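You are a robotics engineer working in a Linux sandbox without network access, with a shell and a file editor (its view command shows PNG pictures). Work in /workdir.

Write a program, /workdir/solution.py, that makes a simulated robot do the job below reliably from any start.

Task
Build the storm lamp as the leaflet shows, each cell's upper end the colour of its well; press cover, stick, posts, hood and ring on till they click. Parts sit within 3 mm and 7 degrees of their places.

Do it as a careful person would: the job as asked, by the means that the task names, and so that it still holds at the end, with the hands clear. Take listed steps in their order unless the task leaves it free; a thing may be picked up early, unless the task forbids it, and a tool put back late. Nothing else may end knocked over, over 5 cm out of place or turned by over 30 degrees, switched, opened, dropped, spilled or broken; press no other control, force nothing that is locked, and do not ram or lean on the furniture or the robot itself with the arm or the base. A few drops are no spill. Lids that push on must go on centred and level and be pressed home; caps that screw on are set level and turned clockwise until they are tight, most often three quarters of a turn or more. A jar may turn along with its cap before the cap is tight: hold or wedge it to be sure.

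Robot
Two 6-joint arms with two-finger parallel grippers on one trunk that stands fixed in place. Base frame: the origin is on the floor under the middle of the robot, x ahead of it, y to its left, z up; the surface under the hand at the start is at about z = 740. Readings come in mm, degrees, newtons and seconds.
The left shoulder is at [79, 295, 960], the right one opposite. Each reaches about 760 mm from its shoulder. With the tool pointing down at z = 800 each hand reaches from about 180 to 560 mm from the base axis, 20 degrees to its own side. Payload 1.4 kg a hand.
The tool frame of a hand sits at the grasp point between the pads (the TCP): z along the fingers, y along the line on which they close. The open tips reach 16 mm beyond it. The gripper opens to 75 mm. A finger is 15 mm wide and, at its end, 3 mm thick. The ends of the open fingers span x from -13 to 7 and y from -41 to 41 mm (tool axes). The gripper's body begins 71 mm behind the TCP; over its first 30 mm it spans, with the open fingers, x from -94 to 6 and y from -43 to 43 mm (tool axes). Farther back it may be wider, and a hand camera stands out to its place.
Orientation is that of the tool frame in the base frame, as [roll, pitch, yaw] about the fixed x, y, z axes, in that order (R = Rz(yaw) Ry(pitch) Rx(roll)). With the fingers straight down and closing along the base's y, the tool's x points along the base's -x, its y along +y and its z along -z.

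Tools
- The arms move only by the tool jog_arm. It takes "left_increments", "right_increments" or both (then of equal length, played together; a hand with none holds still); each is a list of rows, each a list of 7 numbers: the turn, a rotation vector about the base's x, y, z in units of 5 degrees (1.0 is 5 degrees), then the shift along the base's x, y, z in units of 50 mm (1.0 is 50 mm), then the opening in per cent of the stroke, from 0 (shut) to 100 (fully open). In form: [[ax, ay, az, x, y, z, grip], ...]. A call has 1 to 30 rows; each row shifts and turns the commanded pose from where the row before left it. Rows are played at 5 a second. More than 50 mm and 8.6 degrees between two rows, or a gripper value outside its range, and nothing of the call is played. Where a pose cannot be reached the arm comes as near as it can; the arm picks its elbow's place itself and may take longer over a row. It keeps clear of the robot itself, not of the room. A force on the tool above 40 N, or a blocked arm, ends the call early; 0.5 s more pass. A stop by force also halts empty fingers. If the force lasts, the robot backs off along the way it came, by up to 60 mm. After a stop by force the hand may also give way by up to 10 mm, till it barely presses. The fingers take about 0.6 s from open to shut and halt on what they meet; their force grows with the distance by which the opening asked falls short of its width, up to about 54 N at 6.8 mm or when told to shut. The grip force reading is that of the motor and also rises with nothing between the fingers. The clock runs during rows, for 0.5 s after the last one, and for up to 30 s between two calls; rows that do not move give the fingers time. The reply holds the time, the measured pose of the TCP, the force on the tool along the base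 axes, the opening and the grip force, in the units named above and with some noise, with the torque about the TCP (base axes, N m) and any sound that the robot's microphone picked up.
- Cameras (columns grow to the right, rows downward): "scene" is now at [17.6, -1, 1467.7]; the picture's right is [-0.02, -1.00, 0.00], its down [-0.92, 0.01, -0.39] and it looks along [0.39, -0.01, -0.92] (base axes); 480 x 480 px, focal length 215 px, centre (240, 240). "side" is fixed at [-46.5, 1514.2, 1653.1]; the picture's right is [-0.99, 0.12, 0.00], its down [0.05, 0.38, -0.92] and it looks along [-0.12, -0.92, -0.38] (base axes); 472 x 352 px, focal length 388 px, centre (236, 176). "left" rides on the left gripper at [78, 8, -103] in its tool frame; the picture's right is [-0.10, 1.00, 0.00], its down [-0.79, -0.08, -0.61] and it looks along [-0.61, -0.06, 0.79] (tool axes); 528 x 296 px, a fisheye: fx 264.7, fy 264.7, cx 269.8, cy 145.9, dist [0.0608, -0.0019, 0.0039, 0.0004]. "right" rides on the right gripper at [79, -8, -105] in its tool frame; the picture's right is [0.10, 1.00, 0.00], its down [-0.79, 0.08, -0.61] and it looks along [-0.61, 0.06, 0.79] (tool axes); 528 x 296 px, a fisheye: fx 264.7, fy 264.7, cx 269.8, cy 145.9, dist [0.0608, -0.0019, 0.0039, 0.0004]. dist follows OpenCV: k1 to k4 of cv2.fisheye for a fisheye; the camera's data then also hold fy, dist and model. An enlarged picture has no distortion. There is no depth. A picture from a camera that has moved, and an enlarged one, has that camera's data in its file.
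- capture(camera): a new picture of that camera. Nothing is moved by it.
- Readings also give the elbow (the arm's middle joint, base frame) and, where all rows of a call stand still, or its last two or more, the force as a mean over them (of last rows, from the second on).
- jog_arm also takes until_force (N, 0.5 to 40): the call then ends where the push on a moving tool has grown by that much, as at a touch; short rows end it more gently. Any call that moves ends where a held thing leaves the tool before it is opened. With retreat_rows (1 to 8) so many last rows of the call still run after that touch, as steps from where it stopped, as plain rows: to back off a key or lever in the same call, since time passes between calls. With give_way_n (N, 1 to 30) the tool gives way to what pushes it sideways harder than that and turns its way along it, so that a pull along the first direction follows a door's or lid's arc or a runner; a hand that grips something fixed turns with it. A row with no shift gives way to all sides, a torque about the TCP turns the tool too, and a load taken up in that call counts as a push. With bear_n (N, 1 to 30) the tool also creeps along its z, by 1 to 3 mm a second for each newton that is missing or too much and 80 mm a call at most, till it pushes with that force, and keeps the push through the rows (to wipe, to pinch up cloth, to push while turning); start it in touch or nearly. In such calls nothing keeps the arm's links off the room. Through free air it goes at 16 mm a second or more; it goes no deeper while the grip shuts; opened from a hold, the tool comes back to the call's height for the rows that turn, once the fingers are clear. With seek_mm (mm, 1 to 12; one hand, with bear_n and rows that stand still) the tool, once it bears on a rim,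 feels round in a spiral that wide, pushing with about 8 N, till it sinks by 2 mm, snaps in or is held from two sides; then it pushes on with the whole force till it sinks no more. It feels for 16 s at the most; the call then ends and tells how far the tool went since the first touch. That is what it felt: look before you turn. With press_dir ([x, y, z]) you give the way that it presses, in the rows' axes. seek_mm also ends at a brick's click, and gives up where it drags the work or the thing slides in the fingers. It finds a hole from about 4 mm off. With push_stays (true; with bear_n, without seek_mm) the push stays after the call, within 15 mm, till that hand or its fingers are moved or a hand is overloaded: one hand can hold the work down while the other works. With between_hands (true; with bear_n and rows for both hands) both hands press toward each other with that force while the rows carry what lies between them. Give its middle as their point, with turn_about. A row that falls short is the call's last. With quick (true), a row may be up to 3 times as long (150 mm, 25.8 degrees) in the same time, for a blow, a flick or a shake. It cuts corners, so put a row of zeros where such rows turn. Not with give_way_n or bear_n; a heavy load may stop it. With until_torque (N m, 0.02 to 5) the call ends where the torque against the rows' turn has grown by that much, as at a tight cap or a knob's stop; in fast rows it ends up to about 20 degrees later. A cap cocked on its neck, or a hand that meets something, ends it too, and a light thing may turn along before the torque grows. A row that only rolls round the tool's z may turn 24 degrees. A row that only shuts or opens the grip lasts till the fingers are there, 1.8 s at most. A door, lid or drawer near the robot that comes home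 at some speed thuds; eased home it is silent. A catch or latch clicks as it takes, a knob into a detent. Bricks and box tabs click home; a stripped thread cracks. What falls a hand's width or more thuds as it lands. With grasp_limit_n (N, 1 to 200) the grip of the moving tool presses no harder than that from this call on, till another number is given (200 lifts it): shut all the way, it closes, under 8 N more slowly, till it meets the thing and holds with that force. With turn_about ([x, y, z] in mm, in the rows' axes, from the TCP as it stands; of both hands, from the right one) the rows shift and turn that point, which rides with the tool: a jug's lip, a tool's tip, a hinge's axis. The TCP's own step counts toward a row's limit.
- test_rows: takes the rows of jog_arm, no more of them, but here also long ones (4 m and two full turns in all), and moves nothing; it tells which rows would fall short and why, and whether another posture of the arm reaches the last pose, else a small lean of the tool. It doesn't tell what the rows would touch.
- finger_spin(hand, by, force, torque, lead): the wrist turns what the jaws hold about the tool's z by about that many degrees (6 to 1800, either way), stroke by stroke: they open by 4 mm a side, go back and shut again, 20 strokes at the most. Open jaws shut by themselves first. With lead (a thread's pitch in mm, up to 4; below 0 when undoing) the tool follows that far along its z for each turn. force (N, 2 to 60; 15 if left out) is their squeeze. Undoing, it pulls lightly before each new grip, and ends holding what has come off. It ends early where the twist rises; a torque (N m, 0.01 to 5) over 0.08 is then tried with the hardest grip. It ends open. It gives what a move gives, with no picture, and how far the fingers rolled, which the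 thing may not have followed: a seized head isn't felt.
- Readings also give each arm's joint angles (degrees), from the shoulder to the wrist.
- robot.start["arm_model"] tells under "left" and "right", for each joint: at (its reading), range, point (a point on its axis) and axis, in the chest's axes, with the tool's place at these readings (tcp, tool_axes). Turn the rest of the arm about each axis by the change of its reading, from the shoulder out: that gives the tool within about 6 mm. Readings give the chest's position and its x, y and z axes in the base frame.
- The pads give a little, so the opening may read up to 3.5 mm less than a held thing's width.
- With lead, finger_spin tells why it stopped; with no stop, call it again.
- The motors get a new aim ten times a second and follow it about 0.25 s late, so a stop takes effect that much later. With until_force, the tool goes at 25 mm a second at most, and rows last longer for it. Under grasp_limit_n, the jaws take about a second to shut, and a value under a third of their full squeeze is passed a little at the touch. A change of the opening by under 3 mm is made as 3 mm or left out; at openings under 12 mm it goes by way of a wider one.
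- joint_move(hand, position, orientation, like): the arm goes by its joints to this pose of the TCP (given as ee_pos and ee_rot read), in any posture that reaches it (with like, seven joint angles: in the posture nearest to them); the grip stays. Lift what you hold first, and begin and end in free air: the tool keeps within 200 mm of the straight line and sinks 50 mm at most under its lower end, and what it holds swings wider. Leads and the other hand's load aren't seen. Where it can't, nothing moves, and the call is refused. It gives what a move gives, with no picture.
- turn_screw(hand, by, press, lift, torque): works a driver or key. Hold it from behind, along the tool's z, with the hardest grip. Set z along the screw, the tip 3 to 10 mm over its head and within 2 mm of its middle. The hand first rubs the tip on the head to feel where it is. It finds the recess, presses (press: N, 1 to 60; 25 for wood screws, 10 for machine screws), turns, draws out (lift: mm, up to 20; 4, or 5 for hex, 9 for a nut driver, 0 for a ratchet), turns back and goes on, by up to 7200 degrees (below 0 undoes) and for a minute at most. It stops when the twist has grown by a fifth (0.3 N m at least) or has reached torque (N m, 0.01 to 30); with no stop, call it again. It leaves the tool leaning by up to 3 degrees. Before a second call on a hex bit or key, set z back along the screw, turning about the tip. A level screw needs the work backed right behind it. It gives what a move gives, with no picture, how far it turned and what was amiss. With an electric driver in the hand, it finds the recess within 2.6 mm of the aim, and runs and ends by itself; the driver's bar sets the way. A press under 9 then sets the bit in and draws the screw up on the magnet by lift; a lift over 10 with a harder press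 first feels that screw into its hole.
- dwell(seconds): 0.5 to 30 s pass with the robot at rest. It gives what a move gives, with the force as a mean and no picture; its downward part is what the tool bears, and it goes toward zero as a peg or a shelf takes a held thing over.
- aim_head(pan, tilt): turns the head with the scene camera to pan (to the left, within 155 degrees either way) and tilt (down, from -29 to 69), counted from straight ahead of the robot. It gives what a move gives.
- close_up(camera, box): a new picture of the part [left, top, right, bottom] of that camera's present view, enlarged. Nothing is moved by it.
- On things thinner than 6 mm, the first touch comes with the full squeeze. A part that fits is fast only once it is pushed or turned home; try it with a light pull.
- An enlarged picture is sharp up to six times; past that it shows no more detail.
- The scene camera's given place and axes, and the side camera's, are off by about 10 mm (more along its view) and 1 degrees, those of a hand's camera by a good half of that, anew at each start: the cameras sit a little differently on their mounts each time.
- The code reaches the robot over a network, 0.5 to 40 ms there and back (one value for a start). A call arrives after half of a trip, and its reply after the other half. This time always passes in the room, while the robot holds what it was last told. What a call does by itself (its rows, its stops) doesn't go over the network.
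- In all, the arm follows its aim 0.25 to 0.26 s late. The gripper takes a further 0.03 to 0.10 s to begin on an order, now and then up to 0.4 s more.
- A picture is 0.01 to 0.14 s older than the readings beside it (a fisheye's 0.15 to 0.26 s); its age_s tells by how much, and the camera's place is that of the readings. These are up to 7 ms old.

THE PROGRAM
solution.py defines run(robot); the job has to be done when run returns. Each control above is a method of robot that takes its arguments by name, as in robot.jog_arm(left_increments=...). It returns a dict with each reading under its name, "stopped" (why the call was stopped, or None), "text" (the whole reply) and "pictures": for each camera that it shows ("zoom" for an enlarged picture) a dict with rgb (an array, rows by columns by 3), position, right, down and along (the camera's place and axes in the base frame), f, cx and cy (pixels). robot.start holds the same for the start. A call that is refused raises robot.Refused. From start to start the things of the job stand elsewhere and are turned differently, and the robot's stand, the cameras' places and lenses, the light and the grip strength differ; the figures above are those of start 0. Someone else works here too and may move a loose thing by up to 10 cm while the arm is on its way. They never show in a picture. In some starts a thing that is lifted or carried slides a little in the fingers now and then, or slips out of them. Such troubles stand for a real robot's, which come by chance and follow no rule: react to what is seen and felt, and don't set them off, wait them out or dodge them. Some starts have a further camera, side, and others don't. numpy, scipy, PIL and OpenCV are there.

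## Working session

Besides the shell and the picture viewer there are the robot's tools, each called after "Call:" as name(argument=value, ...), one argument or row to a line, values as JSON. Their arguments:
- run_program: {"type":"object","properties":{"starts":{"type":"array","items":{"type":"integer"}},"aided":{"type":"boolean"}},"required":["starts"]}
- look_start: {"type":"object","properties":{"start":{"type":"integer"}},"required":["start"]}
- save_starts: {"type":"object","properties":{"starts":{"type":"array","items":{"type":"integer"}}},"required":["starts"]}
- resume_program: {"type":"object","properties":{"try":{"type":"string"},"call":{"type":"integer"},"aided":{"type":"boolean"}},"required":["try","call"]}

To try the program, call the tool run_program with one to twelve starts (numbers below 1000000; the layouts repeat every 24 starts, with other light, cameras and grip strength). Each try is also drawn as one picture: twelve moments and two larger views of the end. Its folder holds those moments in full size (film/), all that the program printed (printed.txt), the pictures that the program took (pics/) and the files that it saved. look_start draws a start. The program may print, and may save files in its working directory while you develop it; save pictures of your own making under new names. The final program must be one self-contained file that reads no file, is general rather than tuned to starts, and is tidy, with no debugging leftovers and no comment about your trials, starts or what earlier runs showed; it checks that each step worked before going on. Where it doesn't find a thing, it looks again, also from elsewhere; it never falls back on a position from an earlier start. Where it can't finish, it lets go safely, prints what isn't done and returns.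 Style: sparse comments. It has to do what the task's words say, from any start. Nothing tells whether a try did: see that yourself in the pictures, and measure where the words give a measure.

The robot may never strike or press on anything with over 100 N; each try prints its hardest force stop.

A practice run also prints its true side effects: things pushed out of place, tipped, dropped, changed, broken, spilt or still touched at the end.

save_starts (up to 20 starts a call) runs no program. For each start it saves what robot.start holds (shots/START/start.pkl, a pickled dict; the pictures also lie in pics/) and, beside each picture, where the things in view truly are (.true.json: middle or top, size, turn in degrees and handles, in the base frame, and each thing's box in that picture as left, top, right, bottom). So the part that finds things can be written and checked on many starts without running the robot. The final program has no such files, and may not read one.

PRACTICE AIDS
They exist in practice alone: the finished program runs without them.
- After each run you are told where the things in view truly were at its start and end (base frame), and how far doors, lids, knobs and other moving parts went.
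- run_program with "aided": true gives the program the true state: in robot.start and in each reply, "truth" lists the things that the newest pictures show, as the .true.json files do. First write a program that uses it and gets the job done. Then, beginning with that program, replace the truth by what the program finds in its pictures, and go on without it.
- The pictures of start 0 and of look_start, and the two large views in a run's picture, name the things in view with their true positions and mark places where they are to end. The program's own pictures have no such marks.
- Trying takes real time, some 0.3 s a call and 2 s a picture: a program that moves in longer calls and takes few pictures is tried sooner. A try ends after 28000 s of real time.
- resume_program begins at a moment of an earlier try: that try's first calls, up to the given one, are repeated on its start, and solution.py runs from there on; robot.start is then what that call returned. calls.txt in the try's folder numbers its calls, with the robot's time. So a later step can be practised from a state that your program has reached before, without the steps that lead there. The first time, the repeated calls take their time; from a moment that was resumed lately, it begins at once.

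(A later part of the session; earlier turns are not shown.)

```bash
cd /workdir; cat src/d_vision.py src/e_world.py
```

```text
# ---------------------------------------------------------------- pictures

class Picture:
    """A picture with its lens. Poses here are in the camera's frame."""

    def __init__(self, data, balance=(1, 1, 1)):
        self.rgb, self.f, self.dist = data["rgb"], data["f"], data.get("dist")
        self.centre = np.array([data["cx"], data["cy"]]) - 0.5
        self.limit = np.array(self.rgb.shape[1::-1]) - 1
        axes = np.array([data["right"], data["down"], data["along"]]).T
        self.read = pose(Rotation.from_matrix(axes).as_matrix(), data["position"])
        smooth = cv2.GaussianBlur(self.rgb.astype(np.float32), (0, 0), 0.7) * np.float32(balance)
        self.tone = 16 * np.sqrt(smooth + 8)
        r, g, b = cv2.split(smooth)
        top = smooth.max(2)
        v = top + 15
        red = step(((r - g) / v - 0.2) / 0.1) * step((0.16 - (g - b) / v) / 0.08)
        yellow = step((r - 0.92 * g) / v / 0.07) * step(((g - b) / v - 0.17) / 0.15)
        black = step((0.17 - (top - smooth.min(2)) / v) / 0.12) * step((120 - top) / 70)
        blue = step(((b - r) / v - 0.12) / 0.12)
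        white = step((smooth.min(2) - 150) / 70)
        self.kinds = np.dstack([0 * r, yellow, black, red, blue, white])
        self.green = step(((g - np.maximum(r, b)) / v - 0.06) / 0.04)
        self.maps = {}

    def pixel(self, P):
        if self.dist is None:
            return self.centre + self.f * P[..., :2] / np.maximum(P[..., 2:], 1e-3)
        r = np.hypot(P[..., 0], P[..., 1]) + 1e-9
        t = np.arctan2(r, P[..., 2])
        return self.centre + (self.f * t * np.polyval([*self.dist[::-1], 1], t * t) / r)[..., None] * P[..., :2]

    def ray(self, u):
        d = (np.asarray(u, float) - self.centre) / self.f
        if self.dist is None:
            return unit(np.concatenate([d, np.ones_like(d[..., :1])], -1))
        r = np.linalg.norm(d, axis=-1, keepdims=True) + 1e-9
        t = r
        for _ in range(6):
            t = r / np.polyval([*self.dist[::-1], 1], t * t)
        return np.concatenate([d / r * np.sin(t), np.cos(t)], -1)

    def shows(self, u, margin=2):
        return ((u >= margin) & (u <= self.limit - margin)).all(-1)

    def edge_map(self, direction, one, other):
        """At half size: how well each place suits an edge from one colour to another."""
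        if not self.maps:
            half = cv2.resize(self.tone, None, fx=0.5, fy=0.5, interpolation=cv2.INTER_AREA)
            self.maps["slopes"] = cv2.Sobel(half, -1, 1, 0) / 8, cv2.Sobel(half, -1, 0, 1) / 8
            self.maps["kinds"] = self.kinds[::2, ::2]
        key = direction, one, other
        if key not in self.maps:
            c, s = np.float32(np.cos(direction * np.pi / 8)), np.float32(np.sin(direction * np.pi / 8))
            if direction % 8 not in self.maps:
                gx, gy = self.maps["slopes"]
                g = np.linalg.norm(gx * c + gy * s, axis=2) - np.linalg.norm(gy * c - gx * s, axis=2)
                g = np.maximum(g - 0.3, 0)
                self.maps[direction % 8] = g / (g + 4)
            shift = round(1.6 * s), round(1.6 * c)
            sides = [np.roll(self.maps["kinds"][..., k], (sign * shift[0], sign * shift[1]), (0, 1))
                     for sign in (1, -1) for k in (one, other)]
            self.maps[key] = cv2.GaussianBlur(self.maps[direction % 8] * suits(*sides, one == other, one == 0), (0, 0), 0.9)
        return self.maps[key]


def suits(a_before, b_before, a_after, b_after, same, unknown):
    """How well the colours on both sides agree with an edge from a to b."""
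    crease = np.where(unknown, 0.6, 0.2 + 0.45 * np.minimum(a_before, a_after))
    border = 0.1 + 0.9 * step(3 * (a_before - b_before - a_after + b_after) - 0.1)
    return np.where(same, crease, border).astype(np.float32)


class Edges:
    """The edges of a shape that a picture should show when the shape is at T."""

    def __init__(self, pic, shape, T, others=(), spacing=6):
        eye = inv(T)[:3, 3]
        mm = norm(shape.middle - eye) / pic.f
        P, along, faces = shape.outline(eye, spacing * mm)
        u = pic.pixel(apply(T, P))
        ok = pic.shows(u) & (apply(T, P)[:, 2] > 20)
        self.framed = ok.mean()
        P, along, faces, u = P[ok], along[ok], faces[ok], u[ok]
        side = unit(np.cross(P - eye, along)) * min(0.3, mm)
        rays = unit(np.vstack([P - side, P + side]) - eye)
        depth, face = shape.cast(eye, rays)
        stuff = shape.stuff[face]
        free = face[:len(P)] != face[len(P):]
        for other, S in others:
            if not other.clear:
                D = inv(S) @ T
                d, f = other.cast(apply(D, eye), rays @ D[:3, :3].T)
                front = d < depth - 0.2
                depth[front], face[front], stuff[front] = d[front], -2, other.stuff[f[front]]
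        depth, face, stuff = depth.reshape(2, -1), face.reshape(2, -1), stuff.reshape(2, -1)
        own = (face == faces[:, 0]) | (face == faces[:, 1])
        ok = own.any(0) & (face[0] != face[1]) & (own | (depth > np.linalg.norm(P - eye, axis=1) - 2)).all(0)
        if shape.plain:
            ok &= np.isinf(depth).any(0) | (face == -2).any(0)
        self.bare = ok.sum() / max(1, free.sum())
        self.T, self.P, self.u, self.stuff, self.mm = T, P[ok], u[ok], stuff[:, ok], mm
        self.contour = (own[0].astype(int) - own[1])[ok]
        t = unit(pic.pixel(apply(T, self.P + 0.1 * along[ok])) - self.u)
        n = np.c_[-t[:, 1], t[:, 0]]
        self.n = n * np.sign(((pic.pixel(apply(T, self.P + side[ok])) - self.u) * n).sum(1))[:, None]
        self.pic = pic

    def rates(self):
        """Pixels across each edge for each of the six nudges."""
        moved = [self.pic.pixel(apply(nudge(self.T, 0.01 * e), self.P)) for e in np.eye(6)]
        return np.stack([((u - self.u) * self.n).sum(1) * 100 for u in moved], 1)

    def across(self, image, offsets, aside=0):
        q = self.u + aside * self.n[:, ::-1] * [1, -1]
        q = (q[:, None] + offsets[None, :, None] * self.n[:, None]).astype(np.float32)
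        return cv2.remap(image, q[..., 0], q[..., 1], cv2.INTER_LINEAR, borderMode=cv2.BORDER_REPLICATE)

    def steps(self, reach, most):
        """The clearest steps of colour across each edge: offset in pixels and worth."""
        s = np.arange(-reach - 3, reach + 3.01, 0.5)
        tone = sum(self.across(self.pic.tone, s, aside) for aside in (-1.5, 0, 1.5)) / 3
        g = np.linalg.norm(tone[:, 2:] - tone[:, :-2], axis=2)
        before, mid, after = g[:, 4:-6], g[:, 5:-5], g[:, 6:-4]
        offset = s[6:-6] + 0.25 * (before - after) / np.minimum(before + after - 2 * mid, -1e-6)
        kinds, rows = self.across(self.pic.kinds, s), np.arange(len(self.u))
        a, b = kinds[rows, :, self.stuff[0]], kinds[rows, :, self.stuff[1]]
        worth = suits(a[:, 1:-11], b[:, 1:-11], a[:, 11:-1], b[:, 11:-1],
                      (self.stuff[0] == self.stuff[1])[:, None], (self.stuff[0] == 0)[:, None])
        sharp = np.maximum(mid - np.minimum(g[:, :-10], g[:, 10:]) - 0.8, 0)
        worth = worth * ((mid > before) & (mid >= after)) * sharp / (sharp + 4)
        best = np.argsort(-worth, axis=1)[:, :most]
        worth = np.take_along_axis(worth, best, 1)
        return np.where(worth > 0, np.take_along_axis(offset, best, 1), 99), worth

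    def slide(self, reach):
        """The score of the edges at each shift, in steps of two pixels."""
        n = int(reach / 2) + 1
        total = np.zeros((2 * n + 1, 2 * n + 1), np.float32)
        bins = np.round(np.arctan2(self.n[:, 1], self.n[:, 0]) * 8 / np.pi).astype(int) % 16
        for (x, y), direction, one, other in zip(np.round((self.u - 0.5) / 2).astype(int), bins, *self.stuff):
            x0, y0 = max(0, x - n), max(0, y - n)
            part = self.pic.edge_map(direction, one, other)[y0:y + n + 1, x0:x + n + 1]
            total[y0 - y + n:, x0 - x + n:][:part.shape[0], :part.shape[1]] += part
        return total / max(len(self.u), 12)


class Sight:
    """A fitted pose, how well it agrees with the picture, and its information matrix."""

    def __init__(self, T, score=0.0, info=None, count=0):
        self.T, self.score, self.count = T, score, count
        self.info = np.zeros((6, 6)) if info is None else info


def settle(edges, prior, spread, starts):
    """Robust linear fit of the edges from many starts; prior is (nudge, information)."""
    J = edges.rates()
    centre, stiff = prior
    offset, worth = edges.steps(int(np.clip(3 * spread + 2, 3, 30)), 6 if spread > 2 else 3)
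    tries = np.random.default_rng(0).multivariate_normal(np.zeros(6), np.linalg.inv(stiff), starts)
    tries *= np.minimum(1, 1.5 * spread / (np.sqrt(((tries @ J.T) ** 2).mean(1)) + 1e-9))[:, None]
    tries[0] = 0
    JJ = (J[:, :, None] * J[:, None, :]).reshape(len(J), 36)
    for width in np.geomspace(max(0.9, spread / 2), 0.8, 9):
        pull = worth * np.exp(-0.5 * ((offset - (tries @ J.T)[..., None]) / width) ** 2)
        pick = pull.argmax(2)
        aim, pull = offset[np.arange(len(J)), pick], pull.max(2)
        weight = pull / width ** 2 / 4
        tries = np.linalg.solve((weight @ JJ).reshape(-1, 6, 6) + stiff,
                                ((weight * aim) @ J + stiff @ centre)[..., None])[..., 0]
    merit = pull.sum(1) / 4 - 0.5 * (((tries - centre) @ stiff) * (tries - centre)).sum(1)
    best = merit.argmax()
    # Blur and glare widen or narrow a contour, so its width says little about depth.
    G = np.c_[J, edges.contour]
    info = G.T @ (pull[best][:, None] * G) / 2 + np.diag([0] * 6 + [8])
    info = info[:6, :6] - np.outer(info[6, :6], info[6, :6]) / info[6, 6]
    return Sight(nudge(edges.T, tries[best]), pull[best].sum() / max(len(J), 12), info, len(J))


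def refine(pic, shape, T, sigma, others=(), spread=4.0, start=None):
    """Fit a shape that is expected at T and lies within a few pixels of start."""
    stiff = sigma if np.ndim(sigma) == 2 else np.diag(1 / np.square(np.asarray(sigma, float)))
    sight = Sight(T if start is None else start)
    for width, starts, spacing in ((spread, 40, 8), (min(spread, 2), 16, 6), (1, 1, 5)):
        edges = Edges(pic, shape, sight.T, others, spacing)
        if len(edges.u) < 8:
            return Sight(T)
        sight = settle(edges, (gap(sight.T, T), stiff), width, starts)
    return sight


def search(pic, shape, guesses, reach, others=(), keep=1):
    """Slide each guessed pose over the picture by up to reach mm; the best few (score, pose)."""
    found = []
    for T in guesses:
        edges = Edges(pic, shape, T, others, 8)
        scores = edges.slide(reach / edges.mm)
        n, middle = len(scores) // 2, apply(T, shape.middle)
        for _ in range(keep):
            y, x = np.unravel_index(scores.argmax(), scores.shape)
            ray = pic.ray(pic.pixel(middle) + 2 * np.array([x - n, y - n]))
            found.append((float(scores[y, x]), pose(T[:3, :3], T[:3, 3] + ray * norm(middle) - middle)))
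            cv2.circle(scores, (int(x), int(y)), 4, -1, -1)
    return sorted(found, key=lambda f: -f[0])[:keep]


# ---------------------------------------------------------------- what is where

def adjoint(T):
    R = T[:3, :3]
    return np.block([[R, np.cross(np.eye(3), T[:3, 3]) @ R * np.pi / 180], [np.zeros((3, 3)), R]])


def variance(sigma):
    return np.diag(np.square(np.asarray(sigma, float)))


class Body:
    """A frame whose pose in its parent (None: the room) is known only roughly."""

    def __init__(self, world, kind, parent, T, sigma):
        self.world, self.kind, self.parent, self.T = world, kind, parent, T
        self.shape, self.rates = SHAPES.get(kind), np.eye(6)
        self.cols = world.add(self, sigma)

    def correct(self, d):
        self.T = nudge(self.T, d)

    def place(self, frame=None):
        T = self.T if self.parent is None else self.parent.place() @ self.T
        return T if frame is None else inv(frame.place()) @ T

    def jacobian(self, frame=None):
        J = np.zeros((6, len(self.world.P))) if self.parent is None else adjoint(inv(self.T)) @ self.parent.jacobian()
        J[:, self.cols] += self.rates
        return J if frame is None else J - adjoint(frame.place(self)) @ frame.jacobian()

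    def doubt(self, frame=None):
        J = self.jacobian(frame)
        return J @ self.world.P @ J.T

    def freedom(self):
        """A part that stands on the table can only slide and turn on it."""
        return np.array([1, 1, 0, 0, 0, 1]) if self.parent is None and tilt_of(self.T) < 10 else np.ones(6)

    def loosen(self, sigma, about=np.eye(4)):
        A = adjoint(about)
        self.world.P[self.cols, self.cols] += A @ variance(sigma) @ A.T

    def put(self, parent, T, sigma, about=np.eye(4)):
        self.parent, self.T = parent, T
        self.world.P[self.cols] = self.world.P[:, self.cols] = 0
        self.loosen(sigma, about)

    def attach(self, parent):
        J, P = self.jacobian(parent), self.world.P
        self.T, self.parent = self.place(parent), parent
        P[self.cols] = J @ P
        P[:, self.cols] = P @ J.T

    def surprise(self, frame, T, info):
        d = gap(self.place(frame), T)
        return d @ np.linalg.solve(np.eye(6) + info @ self.doubt(frame), info @ d)

    def observe(self, frame, T, info):
        J, P = self.jacobian(frame), self.world.P
        gain = P @ J.T @ np.linalg.solve(np.eye(6) + info @ J @ P @ J.T, info)
        d = gain @ gap(self.place(frame), T)
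        P -= gain @ J @ P
        P[:] = (P + P.T) / 2
        for body in self.world.bodies:
            body.correct(d[body.cols])


class World:
    """One Kalman filter over the parts' poses and the errors of arms and cameras."""

    def __init__(self):
        self.bodies, self.P = [], np.zeros((0, 0))

    def add(self, body, sigma):
        n = len(self.P)
        self.P = np.pad(self.P, (0, len(sigma)))
        self.P[n:, n:] = variance(sigma)
        self.bodies.append(body)
        return slice(n, len(self.P))
```

```bash
cd /workdir; cat src/f_arm.py src/g_room.py
```

```text
# ---------------------------------------------------------------- arms

JOINTS = [0, 1, 3, 4, 5, 6]
SQUARE = np.array([0.0, 0, 90, 90, 90, 0])
AXES = np.eye(3)[[2, 1, 1, 1, 0, 2]]
STIFFNESS = np.radians([80, 80, 80, 10, 10, 10])
FLEX = np.array([0, 0.05, -0.02, 0.43, 1.2, 0])
PLAY = np.array([0.17, 0.08, 0.03, 0.05, 0.09, 0.08])
SCATTER = np.array([0.12, 0.16, 0.17, 0.14, 0.12, 0.13])
DRIFT = 0.13
STROKE, TIP = 75.0, 14.0


def links(axes, points, angles):
    """How each link of a chain has moved when its joints have turned by these angles."""
    K = np.cross(np.eye(3), axes[:, None])
    a = np.radians(angles)[..., None, None]
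    M = np.zeros(a.shape[:-2] + (4, 4))
    M[..., :3, :3] = np.eye(3) + np.sin(a) * K + (1 - np.cos(a)) * (K @ K)
    M[..., :3, 3] = points - (M[..., :3, :3] @ points[..., None])[..., 0]
    M[..., 3, 3] = 1
    for j in range(1, 6):
        M[..., j, :, :] = M[..., j - 1, :, :] @ M[..., j, :, :]
    return M


class Chain:
    """Kinematics from the shoulder; angles count from the posture with all axes square."""

    def __init__(self, start, side):
        model = start["arm_model"][side]
        axes, points = unit(np.array(model["axis"])[JOINTS]), np.array(model["point"])[JOINTS]
        M = links(axes, points, SQUARE - np.array(model["at"])[JOINTS])
        self.signs = np.sign(np.einsum("jab,jb,ja->j", M[:, :3, :3], axes, AXES))
        self.low, self.high = np.sort((np.array(model["range"])[JOINTS].T - SQUARE) * self.signs, axis=0)
        self.shoulder = pose(p=points[0] + start["chest position"])
        self.points = np.array([apply(T, p) for T, p in zip(M, points)]) - points[0]
        self.points[4] = self.points[5] = self.points[5, 0], 0, self.points[4, 2]
        self.tool = pose(hand_axes(0), apply(M[5], model["tcp"]) - points[0])

    def pose(self, q):
        return links(AXES, self.points, q)[..., 5, :, :] @ self.tool

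    def axes(self, q):
        M = links(AXES, self.points, q)
        return ((M[..., :3, :3] @ AXES[..., None])[..., 0],
                (M[..., :3, :3] @ self.points[..., None])[..., 0] + M[..., :3, 3], M[..., 5, :, :] @ self.tool)

    def rates(self, q, point=(0, 0, 0)):
        """Shift of a point of the tool, and the tool's turn, for a degree of each joint."""
        axes, points, T = self.axes(q)
        return np.vstack([np.radians(np.cross(axes, apply(T, point) - points)).T, axes.T])

    def weight(self, q):
        """The torque of the arm's own weight on each joint."""
        axes, P, T = self.axes(q)
        P = np.moveaxis(P, -2, 0)
        loads = ((1, 12, (P[1] + P[2]) / 2), (2, 10, (P[2] + P[3]) / 2), (3, 7, P[4]),
                 (5, 8, (T @ [-30, 0, -100, 1])[..., :3]))
        return sum((np.arange(6) <= last) * (np.cross(np.moveaxis(centre - P, 0, -2), -force * UP) * axes).sum(-1)
                   for last, force, centre in loads) / 1000

    def angles(self, T):
        """Joint angles for tool poses; not a number where a pose is too far."""
        M = T @ inv(self.tool)
        wrist = M[..., :3, :3] @ self.points[4] + M[..., :3, 3]
        heading = np.arctan2(wrist[..., 1], wrist[..., 0])
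        c, s = np.cos(heading)[..., None], np.sin(heading)[..., None]
        row0, row1 = c * M[..., 0, :3] + s * M[..., 1, :3], c * M[..., 1, :3] - s * M[..., 0, :3]
        pitch = np.arctan2(row0[..., 2], M[..., 2, 2])
        flat = self.points[:, 0] + 1j * self.points[:, 2]
        upper, fore, last = np.diff(flat[1:5])
        aim = np.hypot(wrist[..., 0], wrist[..., 1]) + 1j * wrist[..., 2] - flat[1] - last * np.exp(-1j * pitch)
        with np.errstate(invalid="ignore"):
            bend = np.arccos((abs(aim) ** 2 - abs(upper) ** 2 - abs(fore) ** 2) / (2 * abs(upper) * abs(fore)))
            elbow = np.angle(fore / upper) + bend
            lift = np.angle((upper + fore * np.exp(-1j * elbow)) / aim)
        return np.degrees(np.stack([heading, lift, elbow, pitch - lift - elbow,
                                    -np.arcsin(np.clip(row1[..., 2], -1, 1)),
                                    np.arctan2(row1[..., 0], row1[..., 1])], -1))

    def slack(self, q):
        """Degrees to the nearest joint limit, or to the stretched elbow."""
        low = np.maximum(self.low, [-110, -90, -52, -90, -75, -180])
        return np.nan_to_num(np.minimum(q - low, self.high - q), nan=-99).min(-1)


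class Arm(Body):
    """The true tool frame of one arm, and the driving of it against its friction."""

    def __init__(self, world, robot, side):
        self.robot, self.side, self.chain = robot, side, Chain(robot.start, side)
        stand = Body(world, "stand", None, nudge(self.chain.shoulder, [4, 0, -1, 0, -0.8, 0]), (7, 4, 3, 0.3, 0.3, 0.5))
        super().__init__(world, "hand", stand, np.eye(4), (1, 0.4, 0.4, 1.8, 2, 2) + (DRIFT,) * 6)
        self.error = np.array([0, 0, 0.5] + [0.0] * 9)
        self.q, self.play, self.learnt = None, np.zeros(6), np.zeros((2, 6))
        self.read(robot.start)
        self.command, self.opening, self.load = self.read_pose, STROKE, None
        self.mount = inv(self.read_pose) @ Picture(robot.start["pictures"][side]).read
        self.camera = Body(world, "camera", self, self.mount, (3.5, 3.5, 7, 0.6, 0.6, 0.6))

    def correct(self, d):
        self.error += d
        q = self.q + self.bias(self.q) + self.play
        self.T, J = self.chain.pose(q), self.chain.rates(q)
        self.rates = np.tile(np.vstack([self.T[:3, :3].T @ J[:3], self.T[:3, :3].T @ J[3:]]), 2)

    def bias(self, q):
        return self.error[:6] + self.error[6:] + FLEX * self.chain.weight(q)

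    def read(self, reply, path=()):
        side, chain = self.side, self.chain
        self.read_pose = pose(Rotation.from_euler("xyz", reply[side + "_ee_rot"], degrees=True).as_matrix(),
                              reply[side + "_ee_pos"])
        self.width = reply[side + "_width"]
        self.force = np.array(reply.get(side + "_mean force", reply[side + "_contact_force"]))
        q = (np.array(reply[side + "_joint angles"])[JOINTS] - SQUARE) * chain.signs
        q += np.linalg.pinv(chain.rates(q)[:3]) @ (self.read_pose - chain.shoulder @ chain.pose(q))[:3, 3]
        self.follow(q, path)

    def follow(self, q, path=()):
        """The joints have gone along a path to the readings q: take up their play and drift."""
        steps = np.diff([q if self.q is None else self.q, *path, q], axis=0)
        for d in steps:
            self.play = np.clip(self.play - d, -PLAY, PLAY)
        moved, P = np.abs(steps).sum(0), self.world.P
        keep, cols = np.exp(-moved / 15), np.arange(6, 12) + self.cols.start
        P[cols] *= keep[:, None]
        P[:, cols] *= keep
        P[cols, cols] += DRIFT ** 2 * (1 - keep ** 2) + 0.04 ** 2 * np.minimum(1, moved / 0.3)
        self.error[6:] *= keep
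        self.q = q
        self.correct(0)

    def posture(self, T):
        """The joint readings at which the tool truly has these poses."""
        q = self.chain.angles(inv(self.parent.T) @ T)
        return q - self.bias(q) - self.play

    def pose_at(self, q):
        return self.parent.T @ self.chain.pose(q + self.bias(q) + self.play)

    def lag(self, q, way):
        """How far the command must lead joints that move this way (0: that are to rest)."""
        weight = self.chain.weight(q)
        friction = [0.38, 0.3, 0.3, 0.55, 0.64, 0.66] + np.abs(weight) * [0, 0.12, 0.125, 0.3, 0.2, 0.2]
        sag = [0, -0.07, -0.1, 0.12, 0, 0] + weight * [0, -0.01, -0.02, -0.23, -0.97, -0.3]
        return sag + self.learnt[0] + way * (friction + self.learnt[1])

    def rows(self, commands):
        """The rows that take the commanded pose through these joint commands."""
        rows, last = [], self.command
        for T in self.chain.shoulder @ self.chain.pose(np.array(commands)):
            shift, spin = T[:3, 3] - last[:3, 3], turn_of(T[:3, :3] @ last[:3, :3].T)
            n = int(max(norm(shift) / 48, norm(spin) / 8.3)) + 1
            rows += [[*map(float, spin / n / 5), *map(float, shift / n / 50), self.opening / STROKE * 100]] * n
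            last = T
        return rows, last

    def commands(self, path, push=None):
        steps = np.diff([self.q, *path], axis=0)
        ways = np.sign(steps) * (np.abs(steps).sum(0) > 0.06)
        commands = np.array(path) + self.lag(np.array(path), ways)
        if push:
            force, point = push
            torque = np.degrees(self.chain.rates(path[-1], point)[:3].T @ force) / 1000
            commands += np.linspace(0, 1, len(path) + 1)[1:, None] * torque / STIFFNESS
        return commands, ways[-1]

    def allowed(self, path):
        """Whether the robot's own check lets the arm take this path."""
        commands = self.commands(path)[0]
        rows = self.rows(commands[::-1][::len(path) // 24 + 1][::-1])[0]
        return "every row" in self.robot.test_rows(**{self.side + "_increments": rows[:30]})["text"]

    def jog(self, rows, path=(), **options):
        """Play rows; returns the reply's text, and whether all of them were played."""
        text = ""
        for i in range(0, len(rows), 30):
            reply = self.robot.jog_arm(**{self.side + "_increments": rows[i:i + 30]}, **options)
            text += reply["text"]
            whole = not reply["stopped"] and "out of reach" not in reply["text"]
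            if not whole:
                break
        self.read(reply, path if whole else ())
        if not whole:
            self.command = self.read_pose
        if self.load is not None and self.opening == 0 and self.width < self.load.width / 2 - 1:
            raise Dropped(self)
        return text, whole

    def drive(self, path, push=None, learn=True):
        """Follow a path of joint readings, at its end with a force on a point of the tool."""
        commands, way = self.commands(path, push)
        ease = [] if push else [path[-1] + self.lag(path[-1], 0)]
        rows, self.command = self.rows([*commands, *[commands[-1]] * 3, *ease])
        text, whole = self.jog(rows, path)
        if not whole and not push:
            raise Trouble("the %s arm was stopped" % self.side)
        if learn and not push:
            short = np.clip(path[-1] - self.q, -0.8, 0.8) * np.abs(way)
            self.learnt = np.clip(self.learnt + [0.2 * short, 0.15 * short * way], -0.9, 0.9)
        return text

    def straight(self, T, pace=6):
        """The path of a straight move of the tool to T, at pace mm a row."""
        here = self.place()
        d = gap(here, T)
        n = int(max(norm(d[:3]) / pace, norm(d[3:]) / 4)) + 2
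        path = self.posture(np.array([nudge(here, d * (k + 1) / n) for k in range(n)]))
        if self.chain.slack(path).min() < min(1, self.chain.slack(self.q) - 0.5):
            raise Trouble("out of the %s arm's reach" % self.side)
        return path

    def move(self, T, pace=6, **options):
        return self.drive(self.straight(T, pace), **options)

    def trim(self, T, point, slack, tries=5):
        """Bring a point of the tool onto its place at T by the fewest joints; slack per axis in mm and degrees."""
        for attempt in range(tries + 1):
            here = self.place()
            miss = np.r_[apply(T, point) - apply(here, point), turn_of(T[:3, :3] @ here[:3, :3].T)] / slack
            if norm(miss) < 1 or attempt == tries:
                return attempt
            J, options = self.chain.rates(self.q, point) / np.array(slack)[:, None], []
            for use in itertools.product((0, 1), repeat=6):
                A = J * use
                d = np.linalg.solve(A.T @ A + 0.02 * np.eye(6), A.T @ miss)
                if any(use) and (np.abs(d) > 0.07).sum() == sum(use):
                    options.append((norm(miss - A @ d) ** 2 + ((A * SCATTER) ** 2).sum(), d))
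            if not options:
                return attempt
            d = min(options, key=lambda option: option[0])[1]
            d += (self.play + np.sign(d) * PLAY) * (d != 0)
            self.drive([self.q + d / 2, self.q + d])

    def grip(self, opening, force=200):
        self.opening = min(opening, STROKE)
        self.jog([[0] * 6 + [self.opening / STROKE * 100]] * (7 if opening == 0 else 4), grasp_limit_n=force)


# ---------------------------------------------------------------- keeping clear

# Balls that cover a finger (z, thickness, the x of each), the gripper and the links (link, x, z, radius).
FINGER = ((12.5, 3.2, (5.5, 1, -3.8)), (7, 4.5, (4.2, -2.5, -9.5)), (1, 6, (2.5, -6, -15)), (-8, 8.5, (1, -11, -22)),
          (-18, 12, (0, -15, -29)), (-30, 16, (-2, -20, -38)), (-45, 22, (-4, -28, -52)), (-60, 26, (-6, -32, -58, -80)))
GRIPPER = ([(x, y, -86, 22) for x in (-12, -44, -76) for y in (-28, 0, 28)] + [(-44, 0, z, 34) for z in (-120, -160)]
           + [(87, 0, -113, 28), (50, 0, -125, 16), (15, 0, -128, 16)])
LINKS = ([(1, 20, z, 48) for z in (120, 180, 240, 305)] + [(2, x, 365, 46) for x in (60, 110, 160, 210, 265)]
         + [(3, 305, 335, 34), (3, 333, 291, 40), (4, 265, 310, 34)])


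def prism(T, x, y, length, width, radius, low, high):
    return inv(T @ at(x, y, (low + high) / 2)), np.array([length, width, (high - low) / 2]), radius


def bulk(body, T=None):
    return [prism(body.place() if T is None else T, *piece) for piece in BULK[body.kind]]


def distances(points, prisms):
    """From each point to the nearest prism."""
    best = np.full(points.shape[:-1], 200.0)
    for T, half, radius in prisms:
        d = np.abs(points @ T[:3, :3].T + T[:3, 3]) - half
        flat = np.hypot(np.maximum(d[..., 0], 0), np.maximum(d[..., 1], 0))
        flat += np.minimum(np.maximum(d[..., 0], d[..., 1]), 0) - radius
        best = np.minimum(best, np.hypot(np.maximum(flat, 0), np.maximum(d[..., 2], 0))
                          + np.minimum(np.maximum(flat, d[..., 2]), 0))
    return best


def hand_balls(opening):
    return np.array([(x, s * (opening + thick) / 2, z, thick / 2) for z, thick, xs in FINGER for x in xs for s in (1, -1)]
                    + GRIPPER)


OPEN_HAND = np.array([ball + [0, 0, 0, 12 * (ball[0] < 10)] for ball in hand_balls(STROKE) if ball[3] > 4])


def part_balls(kind, T):
    balls = []
    for x, y, length, _, radius, low, high in BULK[kind]:
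        r = min(radius, 5, (high - low) / 2)
        around = np.arange(0, 2 * np.pi, 2 * np.pi / max(1, int(radius / 3) * (radius > r) + 3 * (radius > r)))
        balls += [(x + dx + (radius - r) * np.cos(a), y + (radius - r) * np.sin(a), z, r)
                  for z in np.linspace(low + r, high - r, int((high - low) / 22) + 2)
                  for a in around for dx in {-length, length}]
    balls = np.array(balls)
    return np.c_[apply(T, balls[:, :3]), balls[:, 3]]


def arm_balls(arm, q, held=None):
    """Centres in the room, and radii, of the balls that cover an arm in these postures."""
    if held is None:
        held = hand_balls(max(arm.width, arm.opening))
        if arm.load is not None:
            held = np.vstack([held, part_balls(arm.load.kind, arm.load.T)])
    M = arm.parent.T @ links(AXES, arm.chain.points, q + arm.error[:6])
    hand = np.swapaxes((M[..., 5, :, :] @ arm.chain.tool)[..., :3, :] @ np.c_[held[:, :3], np.ones(len(held))].T, -1, -2)
    rest = np.stack([(M[..., link, :3, :] @ [x, 0, z, 1]) for link, x, z, _ in LINKS], -2)
    return np.concatenate([hand, rest], -2), np.r_[held[:, 3], [ball[3] for ball in LINKS]]


def apart(balls, others):
    """Room between two arms; the robot itself keeps all but their fingers well apart."""
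    (A, a), (B, b) = balls, others
    A, a, B, b = A[..., a > 4, :], a[a > 4], B[b > 4], b[b > 4]
    d = np.sqrt(np.maximum((A ** 2).sum(-1)[..., None] + (B ** 2).sum(-1) - 2 * A @ B.T, 0))
    return (d - (a + 8 * (a > 15))[:, None] - b - 8 * (b > 15)).min((-1, -2))


def even_path(chain, corners, pace):
    """Postures along straight joint moves, about pace mm apart, closer at the ends; and the length."""
    fine = np.vstack([np.linspace(a, b, 12)[:-1] for a, b in zip(corners, corners[1:])] + [corners[-1]])
    steps = np.maximum(np.linalg.norm(np.diff(chain.pose(fine)[:, :3, 3], axis=0), axis=1),
                       6 * np.abs(np.diff(fine, axis=0)).max(1))
    s = np.r_[0, np.cumsum(steps + 1e-6)]
    t = np.linspace(0, 1, int(1.3 * s[-1] / pace) + 4)
    t = (t - 0.6 * np.sin(2 * np.pi * t) / (2 * np.pi)) * s[-1]
    return np.stack([np.interp(t, s, joint) for joint in fine.T], 1), s[-1]


class Room:
    """The arms, the parts and the furniture, and safe ways between them."""

    def __init__(self, robot):
        self.robot, self.world = robot, World()
        self.arms = [Arm(self.world, robot, side) for side in ("left", "right")]
        self.parts, self.furniture = [], []
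        self.random = np.random.default_rng(0)

    def other(self, arm):
        return self.arms[arm is self.arms[0]]

    def furnish(self, foot, middle):
        """The table, the robot's own body, the leaflet and the neighbours' stands beside it."""
        slope = at(foot, middle, TABLE) @ pose(turn([0, 36, 0]))
        self.furniture = [prism(at(), 500, 0, 1500, 1500, 0, TABLE - 200, TABLE), prism(slope, 50, 0, 52, 212, 0, 0, 330),
                          prism(at(), -50, 0, 200, 400, 0, 830, 893)]
        self.furniture += [prism(at(foot, middle), 100, s * 612, 103, 400, 0, TABLE, 1008) for s in (1, -1)]

    def obstacles(self, *skip):
        return self.furniture + [piece for part in self.parts if part not in skip and part.parent not in self.arms
                                 for piece in bulk(part)]

    def clearance(self, arm, q, obstacles, held=None):
        """Room to the obstacles, and to the margin that the robot keeps between an open hand and its own body."""
        centres, radii = arm_balls(arm, q, held)
        room = (distances(centres, obstacles) - radii).min(-1)
        centres, radii = arm_balls(arm, q, OPEN_HAND)
        body = [prism(arm.parent.T, 0, 0, 0, 0, 56, 0, 120), prism(at(), -50, 0, 200, 400, 0, 830, 893)]
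        return np.minimum(room, (distances(centres, body) - radii)[..., :len(OPEN_HAND)].min(-1))

    def elbow_room(self, arm, q, held=None):
        other = self.other(arm)
        return apart(arm_balls(arm, q, held), arm_balls(other, other.q))

    def raised(self, arm, q, height):
        """A posture that holds the tool higher, leaning and drawn in where it must be."""
        T = arm.pose_at(q)
        out = turn([0, 0, q[0]])
        for lean, back in ((0, 0), (10, 10), (20, 20), (30, 30), (45, 40), (60, 50)):
            high = arm.posture(pose(turn(-lean * out[:, 1]) @ T[:3, :3], T[:3, 3] + height * UP - back * out[:, 0]))
            if arm.chain.slack(high) > 5:
                return high
        return q

    def routes(self, arm, goal):
        heights = (0, 35, 70, 110, 160)
        ups, downs = ([q] + [self.raised(arm, q, h) for h in heights[1:]] for q in (arm.q, goal))
        ways = [[arm.q, up, down, goal] for up in ups for down in downs]
        yield from sorted(ways, key=lambda way: even_path(arm.chain, way, 100)[1])
        for count in range(300):
            up, down = (side[self.random.integers(4)] for side in (ups, downs))
            vias = up + (down - up) * np.sort(self.random.random(1 + count % 2))[:, None]
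            vias += self.random.normal([0, -12, -5, -10, 0, 0], [18, 15, 15, 20, 12, 20], vias.shape)
            if arm.chain.slack(vias).min() > 5:
                yield [arm.q, up, *vias, down, goal]

    def plan_travel(self, arm, goal):
        """A clear path, with room to spare and over the tops of loose parts if there is one."""
        obstacles, found = self.obstacles(), []
        for count, corners in enumerate(self.routes(arm, goal)):
            path, length = even_path(arm.chain, corners, 12)
            centres, radii = arm_balls(arm, path)
            room = np.minimum(self.clearance(arm, path, obstacles), self.elbow_room(arm, path))
            low = (centres[..., 2] - radii).min(-1)

            def lack(have, most, rate, axes):
                ends = [have[end] + rate * np.linalg.norm((centres - centres[end])[:, 0, :axes], axis=1) for end in (0, -1)]
                return max(0, (np.minimum(most, np.minimum(*ends)) - have).max() - 2)

            if lack(room, 9, 0.1, 3) == 0:
                risk = 40 * lack(room, 22, 0.3, 3) + 10 * lack(low, TABLE + 95, 0.8, 2)
                found.append((length + risk, count, corners))
                if risk < 30 or count > 30 and len(found) > 5:
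                    break
        for _, _, corners in sorted(found)[:4]:
            path = even_path(arm.chain, corners, 36)[0][1:]
            if arm.allowed(path):
                return path

    def travel(self, arm, goal, *later):
        """Take an arm to a posture, first parking the other one if it is in the way there or later."""
        path = self.plan_travel(arm, goal) if self.elbow_room(arm, np.array([goal, *later])).min() > 5 else None
        if path is None:
            self.park(self.other(arm))
            path = self.plan_travel(arm, goal)
        if path is None:
            raise Trouble("no clear way for the %s arm" % arm.side)
        arm.drive(path)

    def park(self, arm):
        out = np.sign(arm.parent.T[1, 3])
        for heading in (10, -10, 30):
            goal = np.array([out * heading, 0, -8, -20, 0, 0])
            path = self.plan_travel(arm, goal)
            if path is not None:
                return arm.drive(path)
        raise Trouble("the %s arm cannot get out of the way" % arm.side)
```

```bash
cd /workdir; cat src/h_eyes.py; cat src/j_job.py
```

```text
# ---------------------------------------------------------------- looking

class Eyes(Room):
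    """Pictures of the hand cameras, fitted into the filter."""

    def __init__(self, robot):
        super().__init__(robot)
        self.lens = {}
        rest = robot.dwell(seconds=2)
        for arm in self.arms:
            arm.read(rest)
            self.lens[arm] = Picture(robot.capture(camera=arm.side)["pictures"][arm.side])
            arm.mount = arm.camera.T = inv(arm.chain.shoulder @ arm.chain.pose(arm.q)) @ self.lens[arm].read

    def picture(self, arm, point=None, radius=0):
        """The whole view, or an enlarged one of radius mm round a point of the room."""
        if point is None:
            pic = Picture(self.robot.capture(camera=arm.side)["pictures"][arm.side])
        else:
            lens, P = self.lens[arm], apply(inv(arm.camera.place()), point)
            half = int(np.clip(lens.f * np.arctan(radius / norm(P)), 44, 147))
            x, y = np.clip(lens.pixel(P), half, lens.limit - half).astype(int).tolist()
            reply = self.robot.close_up(camera=arm.side, box=[x - half, y - half, x + half, y + half])
            pic = Picture(reply["pictures"]["zoom"])
        self.say("   cam", gap(arm.chain.shoulder @ arm.chain.pose(arm.q) @ arm.mount, pic.read))
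        arm.follow(arm.chain.angles(inv(arm.chain.shoulder) @ pic.read @ inv(arm.mount)))
        pic.arm = arm
        return pic

    def scenery(self, camera, *skip):
        """What may hide a part from a camera."""
        things = [(part.shape, part.place(camera)) for part in self.parts if part not in skip]
        return things + [(hand_shape(round(arm.width), True), arm.place(camera)) for arm in self.arms if arm not in skip]

    def match(self, pic, shape, T, doubt, others):
        """The best fit of a shape near the pose T; None where the picture should not show it."""
        edges = Edges(pic, shape, T, others)
        if len(edges.u) < 14:
            return None
        J = edges.rates()
        blur, start = np.sqrt(((J @ doubt) * J).sum(1).mean()), T
        if blur > 3.5:
            draws = self.random.multivariate_normal(np.zeros(6), doubt, int(min(24, 2 * blur)))
            guesses = [T] + [nudge(T, 1.3 * d) for d in draws]
            start = search(pic, shape, guesses, 2.5 * blur * edges.mm, others)[0][1]
        return refine(pic, shape, T, np.linalg.inv(6 * doubt), others, np.clip(1.5 * blur, 2, 4), start)

    def sense(self, pic, body, least=0.13):
        """Fit one body in a picture and correct the filter. Returns the score, or None if it is out of view."""
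        camera, is_hand = pic.arm.camera, body in self.arms
        shape = hand_shape(round(body.width), False) if is_hand else body.shape
        T, others = body.place(camera), self.scenery(camera, body)
        sight = self.match(pic, shape, T, body.doubt(camera) + variance([0.6, 0.6, 0.6, 0.4, 0.4, 0.4]), others)
        if sight is None:
            return None
        if sight.score < 0.22 and not is_hand:
            wider = self.match(pic, shape, T, body.doubt(camera) + variance([2.5, 2.5, 2.5, 2, 2, 2]), others)
            sight = wider if wider.score > 1.25 * sight.score else sight
        line = inv(sight.T)[:3, 3]
        error = variance([0.15, 0.15, 0.15, 0.2, 0.2, 0.2]) * (9 if is_hand else 1)
        error[:3, :3] += np.outer(line, line) * 0.007 ** 2
        info = np.linalg.solve(np.eye(6) + sight.info @ error, sight.info)
        sight.surprise = body.surprise(camera, sight.T, info)
        self.note(pic, body, shape, T, sight)
        if sight.score >= least:
            if sight.surprise > 20 and sight.score > 0.2 and not is_hand:
                body.loosen(np.abs(gap(T, sight.T)) * body.freedom())
            body.observe(camera, sight.T, info / max(1, body.surprise(camera, sight.T, info) / 20))
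        return sight.score

    def note(self, *args):
        pass

    def say(self, *words):
        pass

    def look(self, arm, point, radius, *bodies):
        pic = self.picture(arm, point, radius)
        return [self.sense(pic, body) for body in bodies]

    def viewpoints(self, arm, points, distance, side=None, later=()):
        """Clear postures from which the arm's camera sees these points, best first.

        With side, it looks across that direction; later are postures that the other arm will take.
        """
        n, draw, other, middle = 4000, self.random.uniform, self.other(arm), points.mean(0)
        heading = np.degrees(np.arctan2(*(middle - arm.parent.T[:3, 3])[1::-1]))
        R = Rotation.from_euler("ZY", np.c_[heading + draw(-100, 100, n), draw(-50, 20, n)], degrees=True).as_matrix()
        T = np.tile(np.eye(4), (n, 1, 1))
        T[:, :3, :3] = R = R @ hand_axes(0)
        sights = unit(np.c_[-np.tan(np.radians(draw(20, 48, n))), draw(-0.9, 0.9, n), np.ones(n)])
        reach = distance * draw(1, 2, n)
        T[:, :3, 3] = middle - (R @ (arm.mount[:3, 3] + sights * reach[:, None])[..., None])[..., 0]
        q = arm.posture(T)
        ok = arm.chain.slack(q) > 6
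        q, cameras, reach = q[ok], T[ok] @ arm.camera.T, reach[ok]
        eyes, rays = cameras[:, :3, 3], points - cameras[:, None, :3, 3]
        seen = self.lens[arm].shows(self.lens[arm].pixel(rays @ cameras[:, :3, :3]), 8)
        own = hand_shape(round(arm.opening), True).cast(arm.camera.T[:3, 3], unit(rays @ R[ok]).reshape(-1, 3))[0]
        seen &= np.isinf(own).reshape(seen.shape)
        centres, radii = arm_balls(other, other.q, hand_balls(other.width))
        lengths, rays, offsets = np.linalg.norm(rays, axis=2), unit(rays), centres - eyes[:, None]
        along = rays @ np.swapaxes(offsets, 1, 2)
        seen &= ~(((offsets ** 2).sum(2)[:, None] - along ** 2 < radii ** 2) & (along < lengths[..., None])).any(2)
        lines = unit(middle - eyes)
        cost = reach / distance + np.abs(q - arm.q).max(1) / 150 + 5 * (1 - seen.mean(1))
        if side is None:
            cost += 3 * (lines[:, 2] + 0.8) ** 2
        else:
            cost += 2 * (lines @ unit(side * [1, 1, 0])) ** 2 + 6 * (lines[:, 2] + 0.42) ** 2
        found, hand = [], hand_balls(arm.opening)
        for batch in np.array_split(np.argsort(cost), len(q) // 150 + 1):
            balls = arm_balls(arm, q[batch], hand)
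            room = np.min([self.clearance(arm, q[batch], self.obstacles(), hand)]
                          + [apart(balls, arm_balls(other, p)) - 5 for p in (other.q, *later)], axis=0)
            found += [(cost[i] + max(0, 28 - r) / 15, i) for i, r in zip(batch, room) if r > 12]
            if len(found) > 20:
                break
        self.say("view", len(found), min(found)[0] if found else None)
        return [q[i] for _, i in sorted(found)]

    def view(self, arm, points, distance, side=None, later=()):
        arm.opening = 4
        for q in self.viewpoints(arm, np.array(points), distance, side, later)[:3]:
            path = self.plan_travel(arm, q)
            if path is not None:
                arm.drive(path)
                return True
        return False


# ---------------------------------------------------------------- handling

PAD = np.array([0.5, 0, 10])
LEANS = (10, 0, 20, -10, 30, -20, 40, -30)
YAWS = np.arange(0, 360, 15)


def grasp(kind, yaw, lean):
    """The tool's pose in the frame of a part that it takes from above."""
    R = hand_axes(yaw, lean)
    height = GRIPS[kind][1] + max((R @ (PAD - [x, 0, TIP]))[2] for x in (7, -4.7))
    return pose(R, height * UP - R @ PAD)


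def lifted(T, height):
    return at(z=height) @ T


def top_of(kind):
    return max(piece[-1] for piece in BULK[kind])


class Hands(Eyes):
    """Taking parts and putting them in."""

    def costs(self, arm, poses, heights, opening, obstacles, pressed=False):
        """How awkward each pose is, with the straight way up from it; infinite where it cannot be had."""
        q = arm.posture(np.array([[lifted(T, h) for h in heights] for T in poses]))
        slack = arm.chain.slack(q).min(1)
        cost, ok = np.full(len(poses), np.inf), slack > 4
        if ok.any():
            q = q[ok]
            room = self.clearance(arm, q, obstacles, hand_balls(opening)).min(1)
            cost[ok] = (np.maximum(0, 16 - slack[ok]) / 6) ** 2 + (np.maximum(0, 7 - room) / 3) ** 2 + (q[:, 0, 5] / 80) ** 2
            cost[ok] += np.where(room < 0, 1000 - room, 0)
            if pressed:
                cost[ok] += [(norm(np.degrees(arm.chain.rates(one[0])[2, 3:])) / 50) ** 2 for one in q]
        return cost

    def plan(self, part, seats, arms):
        """The best arm, grasp and seat for a part that stands upright."""
        kind, best = part.kind, (1000, None)
        opening = min(STROKE, GRIPS[kind][0] + 22)
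        rise = top_of(kind) - GRIPS[kind][1] + 25
        free = kind not in ("cover", "hood", "ring", "base")
        yaws = (45, 135, 225, 315) if kind == "base" else YAWS
        obstacles = self.obstacles(part)
        for arm, lean in itertools.product(arms, LEANS):
            grasps = [grasp(kind, yaw, lean) for yaw in yaws]
            take = self.costs(arm, [part.place() @ G for G in grasps], (0, rise / 2, rise), opening, obstacles)
            if take.min() > best[0]:
                continue
            for seat in seats:
                high = SEATS[kind][3]
                give = self.costs(arm, [self.host(part).place() @ seat @ G for G in grasps], (0, high / 2, high),
                                  GRIPS[kind][0] + 6, obstacles, kind in CLICKS)
                i, j = (take.argmin(), give.argmin()) if free else [(take + give).argmin()] * 2
                cost = take[i] + give[j] + ((lean - 8) / 20) ** 2
                if cost < best[0]:
                    best = cost, (arm, grasps[i], seat @ at(yaw=yaws[j] - yaws[i]))
        if best[1] is None:
            raise Trouble("the %s cannot be reached" % kind)
        self.say("plan", kind, best[0])
        return best[1]

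    def pick(self, arm, part, G):
        kind = part.kind
        width, low, squeeze = GRIPS[kind]
        rise = top_of(kind) - low + 25
        hover = arm.posture(lifted(part.place() @ G, rise))
        arm.opening = min(STROKE, width + 22)
        self.travel(arm, hover, arm.posture(part.place() @ G))
        for height in (rise, rise - 20, 0):
            if height < rise:
                arm.move(lifted(part.place() @ G, height))
            part.loosen([1, 1, 0, 0, 0, 1])
            score, = self.look(arm, apply(part.place(), part.shape.middle), part.shape.size + 18, part)
            if not score or score < 0.13:
                raise Trouble("the %s is not where it was" % kind)
            arm.trim(lifted(part.place() @ G, height), PAD, [1.5, 1.5, 4 if height else 1.5, 1.5, 1.5, 3] , 3)
        arm.grip(0, squeeze)
        self.say("width", arm.width)
        if not width - 5 < arm.width < width + 3:
            arm.grip(width + 22)
            arm.move(lifted(arm.place(), rise))
            raise Trouble("the fingers missed the %s" % kind)
        self.hold(arm, part, width)
        arm.move(lifted(arm.place(), 30), 4)
        self.check_hold(arm)

    def hold(self, arm, part, width):
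        """The shut fingers have set the part's axis midway between them."""
        T = part.place(arm)
        pad = apply(inv(T), PAD)[2] * UP
        R = swing(T[:3, 2], T[:3, 2] * [1, 0, 1]) @ T[:3, :3]
        T = pose(R, apply(T, pad) * [1, 0, 1] - R @ pad)
        part.put(arm, T, [1, 0.5, 1, 1, 2, 2], inv(T) @ pose(p=PAD))
        arm.load, part.width = part, width

    def check_hold(self, arm):
        part = arm.load
        part.loosen([1, 0.2, 1.5, 0.5, 3, 2], inv(part.T) @ pose(p=PAD))
        score, = self.look(arm, apply(part.place(), part.shape.middle), part.shape.size + 10, part)
        if not score or score < 0.13:
            raise Trouble("the %s is not in the fingers" % part.kind)

    def host(self, part):
        return next(one for one in self.parts if one.kind == SEATS[part.kind][0])

    def lamp(self):
        """The lamp's root, then what is built onto it and can still be seen."""
        built = [self.root]
        for part in built:
            built += [one for one in self.parts if one.parent is part and one.kind != "base"]
        return built

    def watch(self, arm, seat, helper):
        """See the held part and the lamp together, from the holding hand and from the other one."""
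        part, host = arm.load, self.host(arm.load)
        self.root.loosen([0.3, 0.3, 0.05, 0.05, 0.05, 0.3])
        part.loosen([0.3, 0.15, 0.3, 0.2, 0.5, 0.3], inv(part.T) @ pose(p=PAD))
        for eye in [arm] + [self.other(arm)] * helper:
            ends = np.array([apply(part.place(), part.shape.middle), apply(host.place(), top_of(host.kind) * 0.7 * UP)])
            self.look(eye, ends.mean(0), 55 + norm(ends[0] - ends[1]) / 2, *self.lamp(), part)
        return gap(host.place() @ seat, part.place())

    def put_in(self, arm, seat):
        part, kind, host = arm.load, arm.load.kind, self.host(arm.load)
        mouth, high = SEATS[kind][2:]

        def aim(height):
            return host.place() @ seat @ at(z=height) @ inv(part.T)

        def line_up(height, rough=1):
            slack = rough * np.array([0.6, 0.6, 1.6, 0.9, 0.9, 0.8 if kind in ("cover", "hood") else 3])
            for _ in range(4):
                self.say("over", height, self.watch(arm, seat, helper))
                if arm.trim(aim(height), part.T[:3, 3], slack) == 0 or rough > 1:
                    break

        self.travel(arm, arm.posture(aim(high)), arm.posture(aim(0)))
        self.check_hold(arm)
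        marks = [apply(host.place() @ seat, [0, 0, z]) for z in (mouth, mouth + 20, mouth + 40)]
        marks += [apply(host.place(), [x, y, top_of(host.kind) * 0.7]) for x, y in WELLS * np.array(1.7)]
        helper = self.view(self.other(arm), marks, 200, part.place()[:3, 3] - arm.camera.place()[:3, 3],
                           [arm.posture(aim(0))])
        self.root.loosen([1, 1, 0, 0, 0, 1])
        line_up(high, 2)
        if high - mouth > 60:
            arm.move(aim(mouth + 32), 4)
            line_up(mouth + 32, 1.5)
        for attempt in range(4):
            arm.move(aim(mouth + 4), 4)
            line_up(mouth + 4)
            arm.move(aim(mouth - 5), 2, learn=False)
            self.root.loosen([0.7, 0.7, 0, 0, 0, 0.7])
            off = self.watch(arm, seat, helper)
            self.say("in", off, arm.force)
            if off[2] < mouth - 2:
                break
        else:
            raise Trouble("the %s does not go in" % kind)
        if mouth > 15:
            arm.move(aim(0), 3, learn=False)
        here = arm.posture(lifted(arm.place(), -1))
        for force in (6, 12, 18, 24, 30) if kind in CLICKS else (3,):
            text = arm.drive([here] * 3, push=(-force * UP, part.T[:3, 3]))
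            self.say("press", force, gap(host.place() @ seat, part.place()), arm.force, text)
            if "snap" in text:
                break
        arm.drive([arm.q] * 2, learn=False)
        part.loosen([0.5, 0.2, 1.5, 0.5, 1.5, 0.5], inv(part.T) @ pose(p=PAD))
        self.say("end", self.watch(arm, seat, helper), arm.force)
        arm.load = None
        part.attach(host)
        part.loosen([0.5, 0.5, 1, 1, 1, 1])
        arm.grip(GRIPS[kind][0] + 10)
        arm.move(lifted(arm.place(), top_of(kind) - GRIPS[kind][1] + 20), 4)
        self.root.loosen([1, 1, 0, 0, 0, 1])
        for eye in [arm] + [self.other(arm)] * helper:
            self.look(eye, part.place()[:3, 3], 80, *self.lamp())
        self.say("left at", gap(seat, part.T))
        if kind == "cover":
            self.root = part
            part.attach(None)
            host.attach(part)

    def fit(self, part, *seats):
        arm, G, seat = self.plan(part, seats, self.arms)
        self.pick(arm, part, G)
        self.put_in(arm, seat)
```

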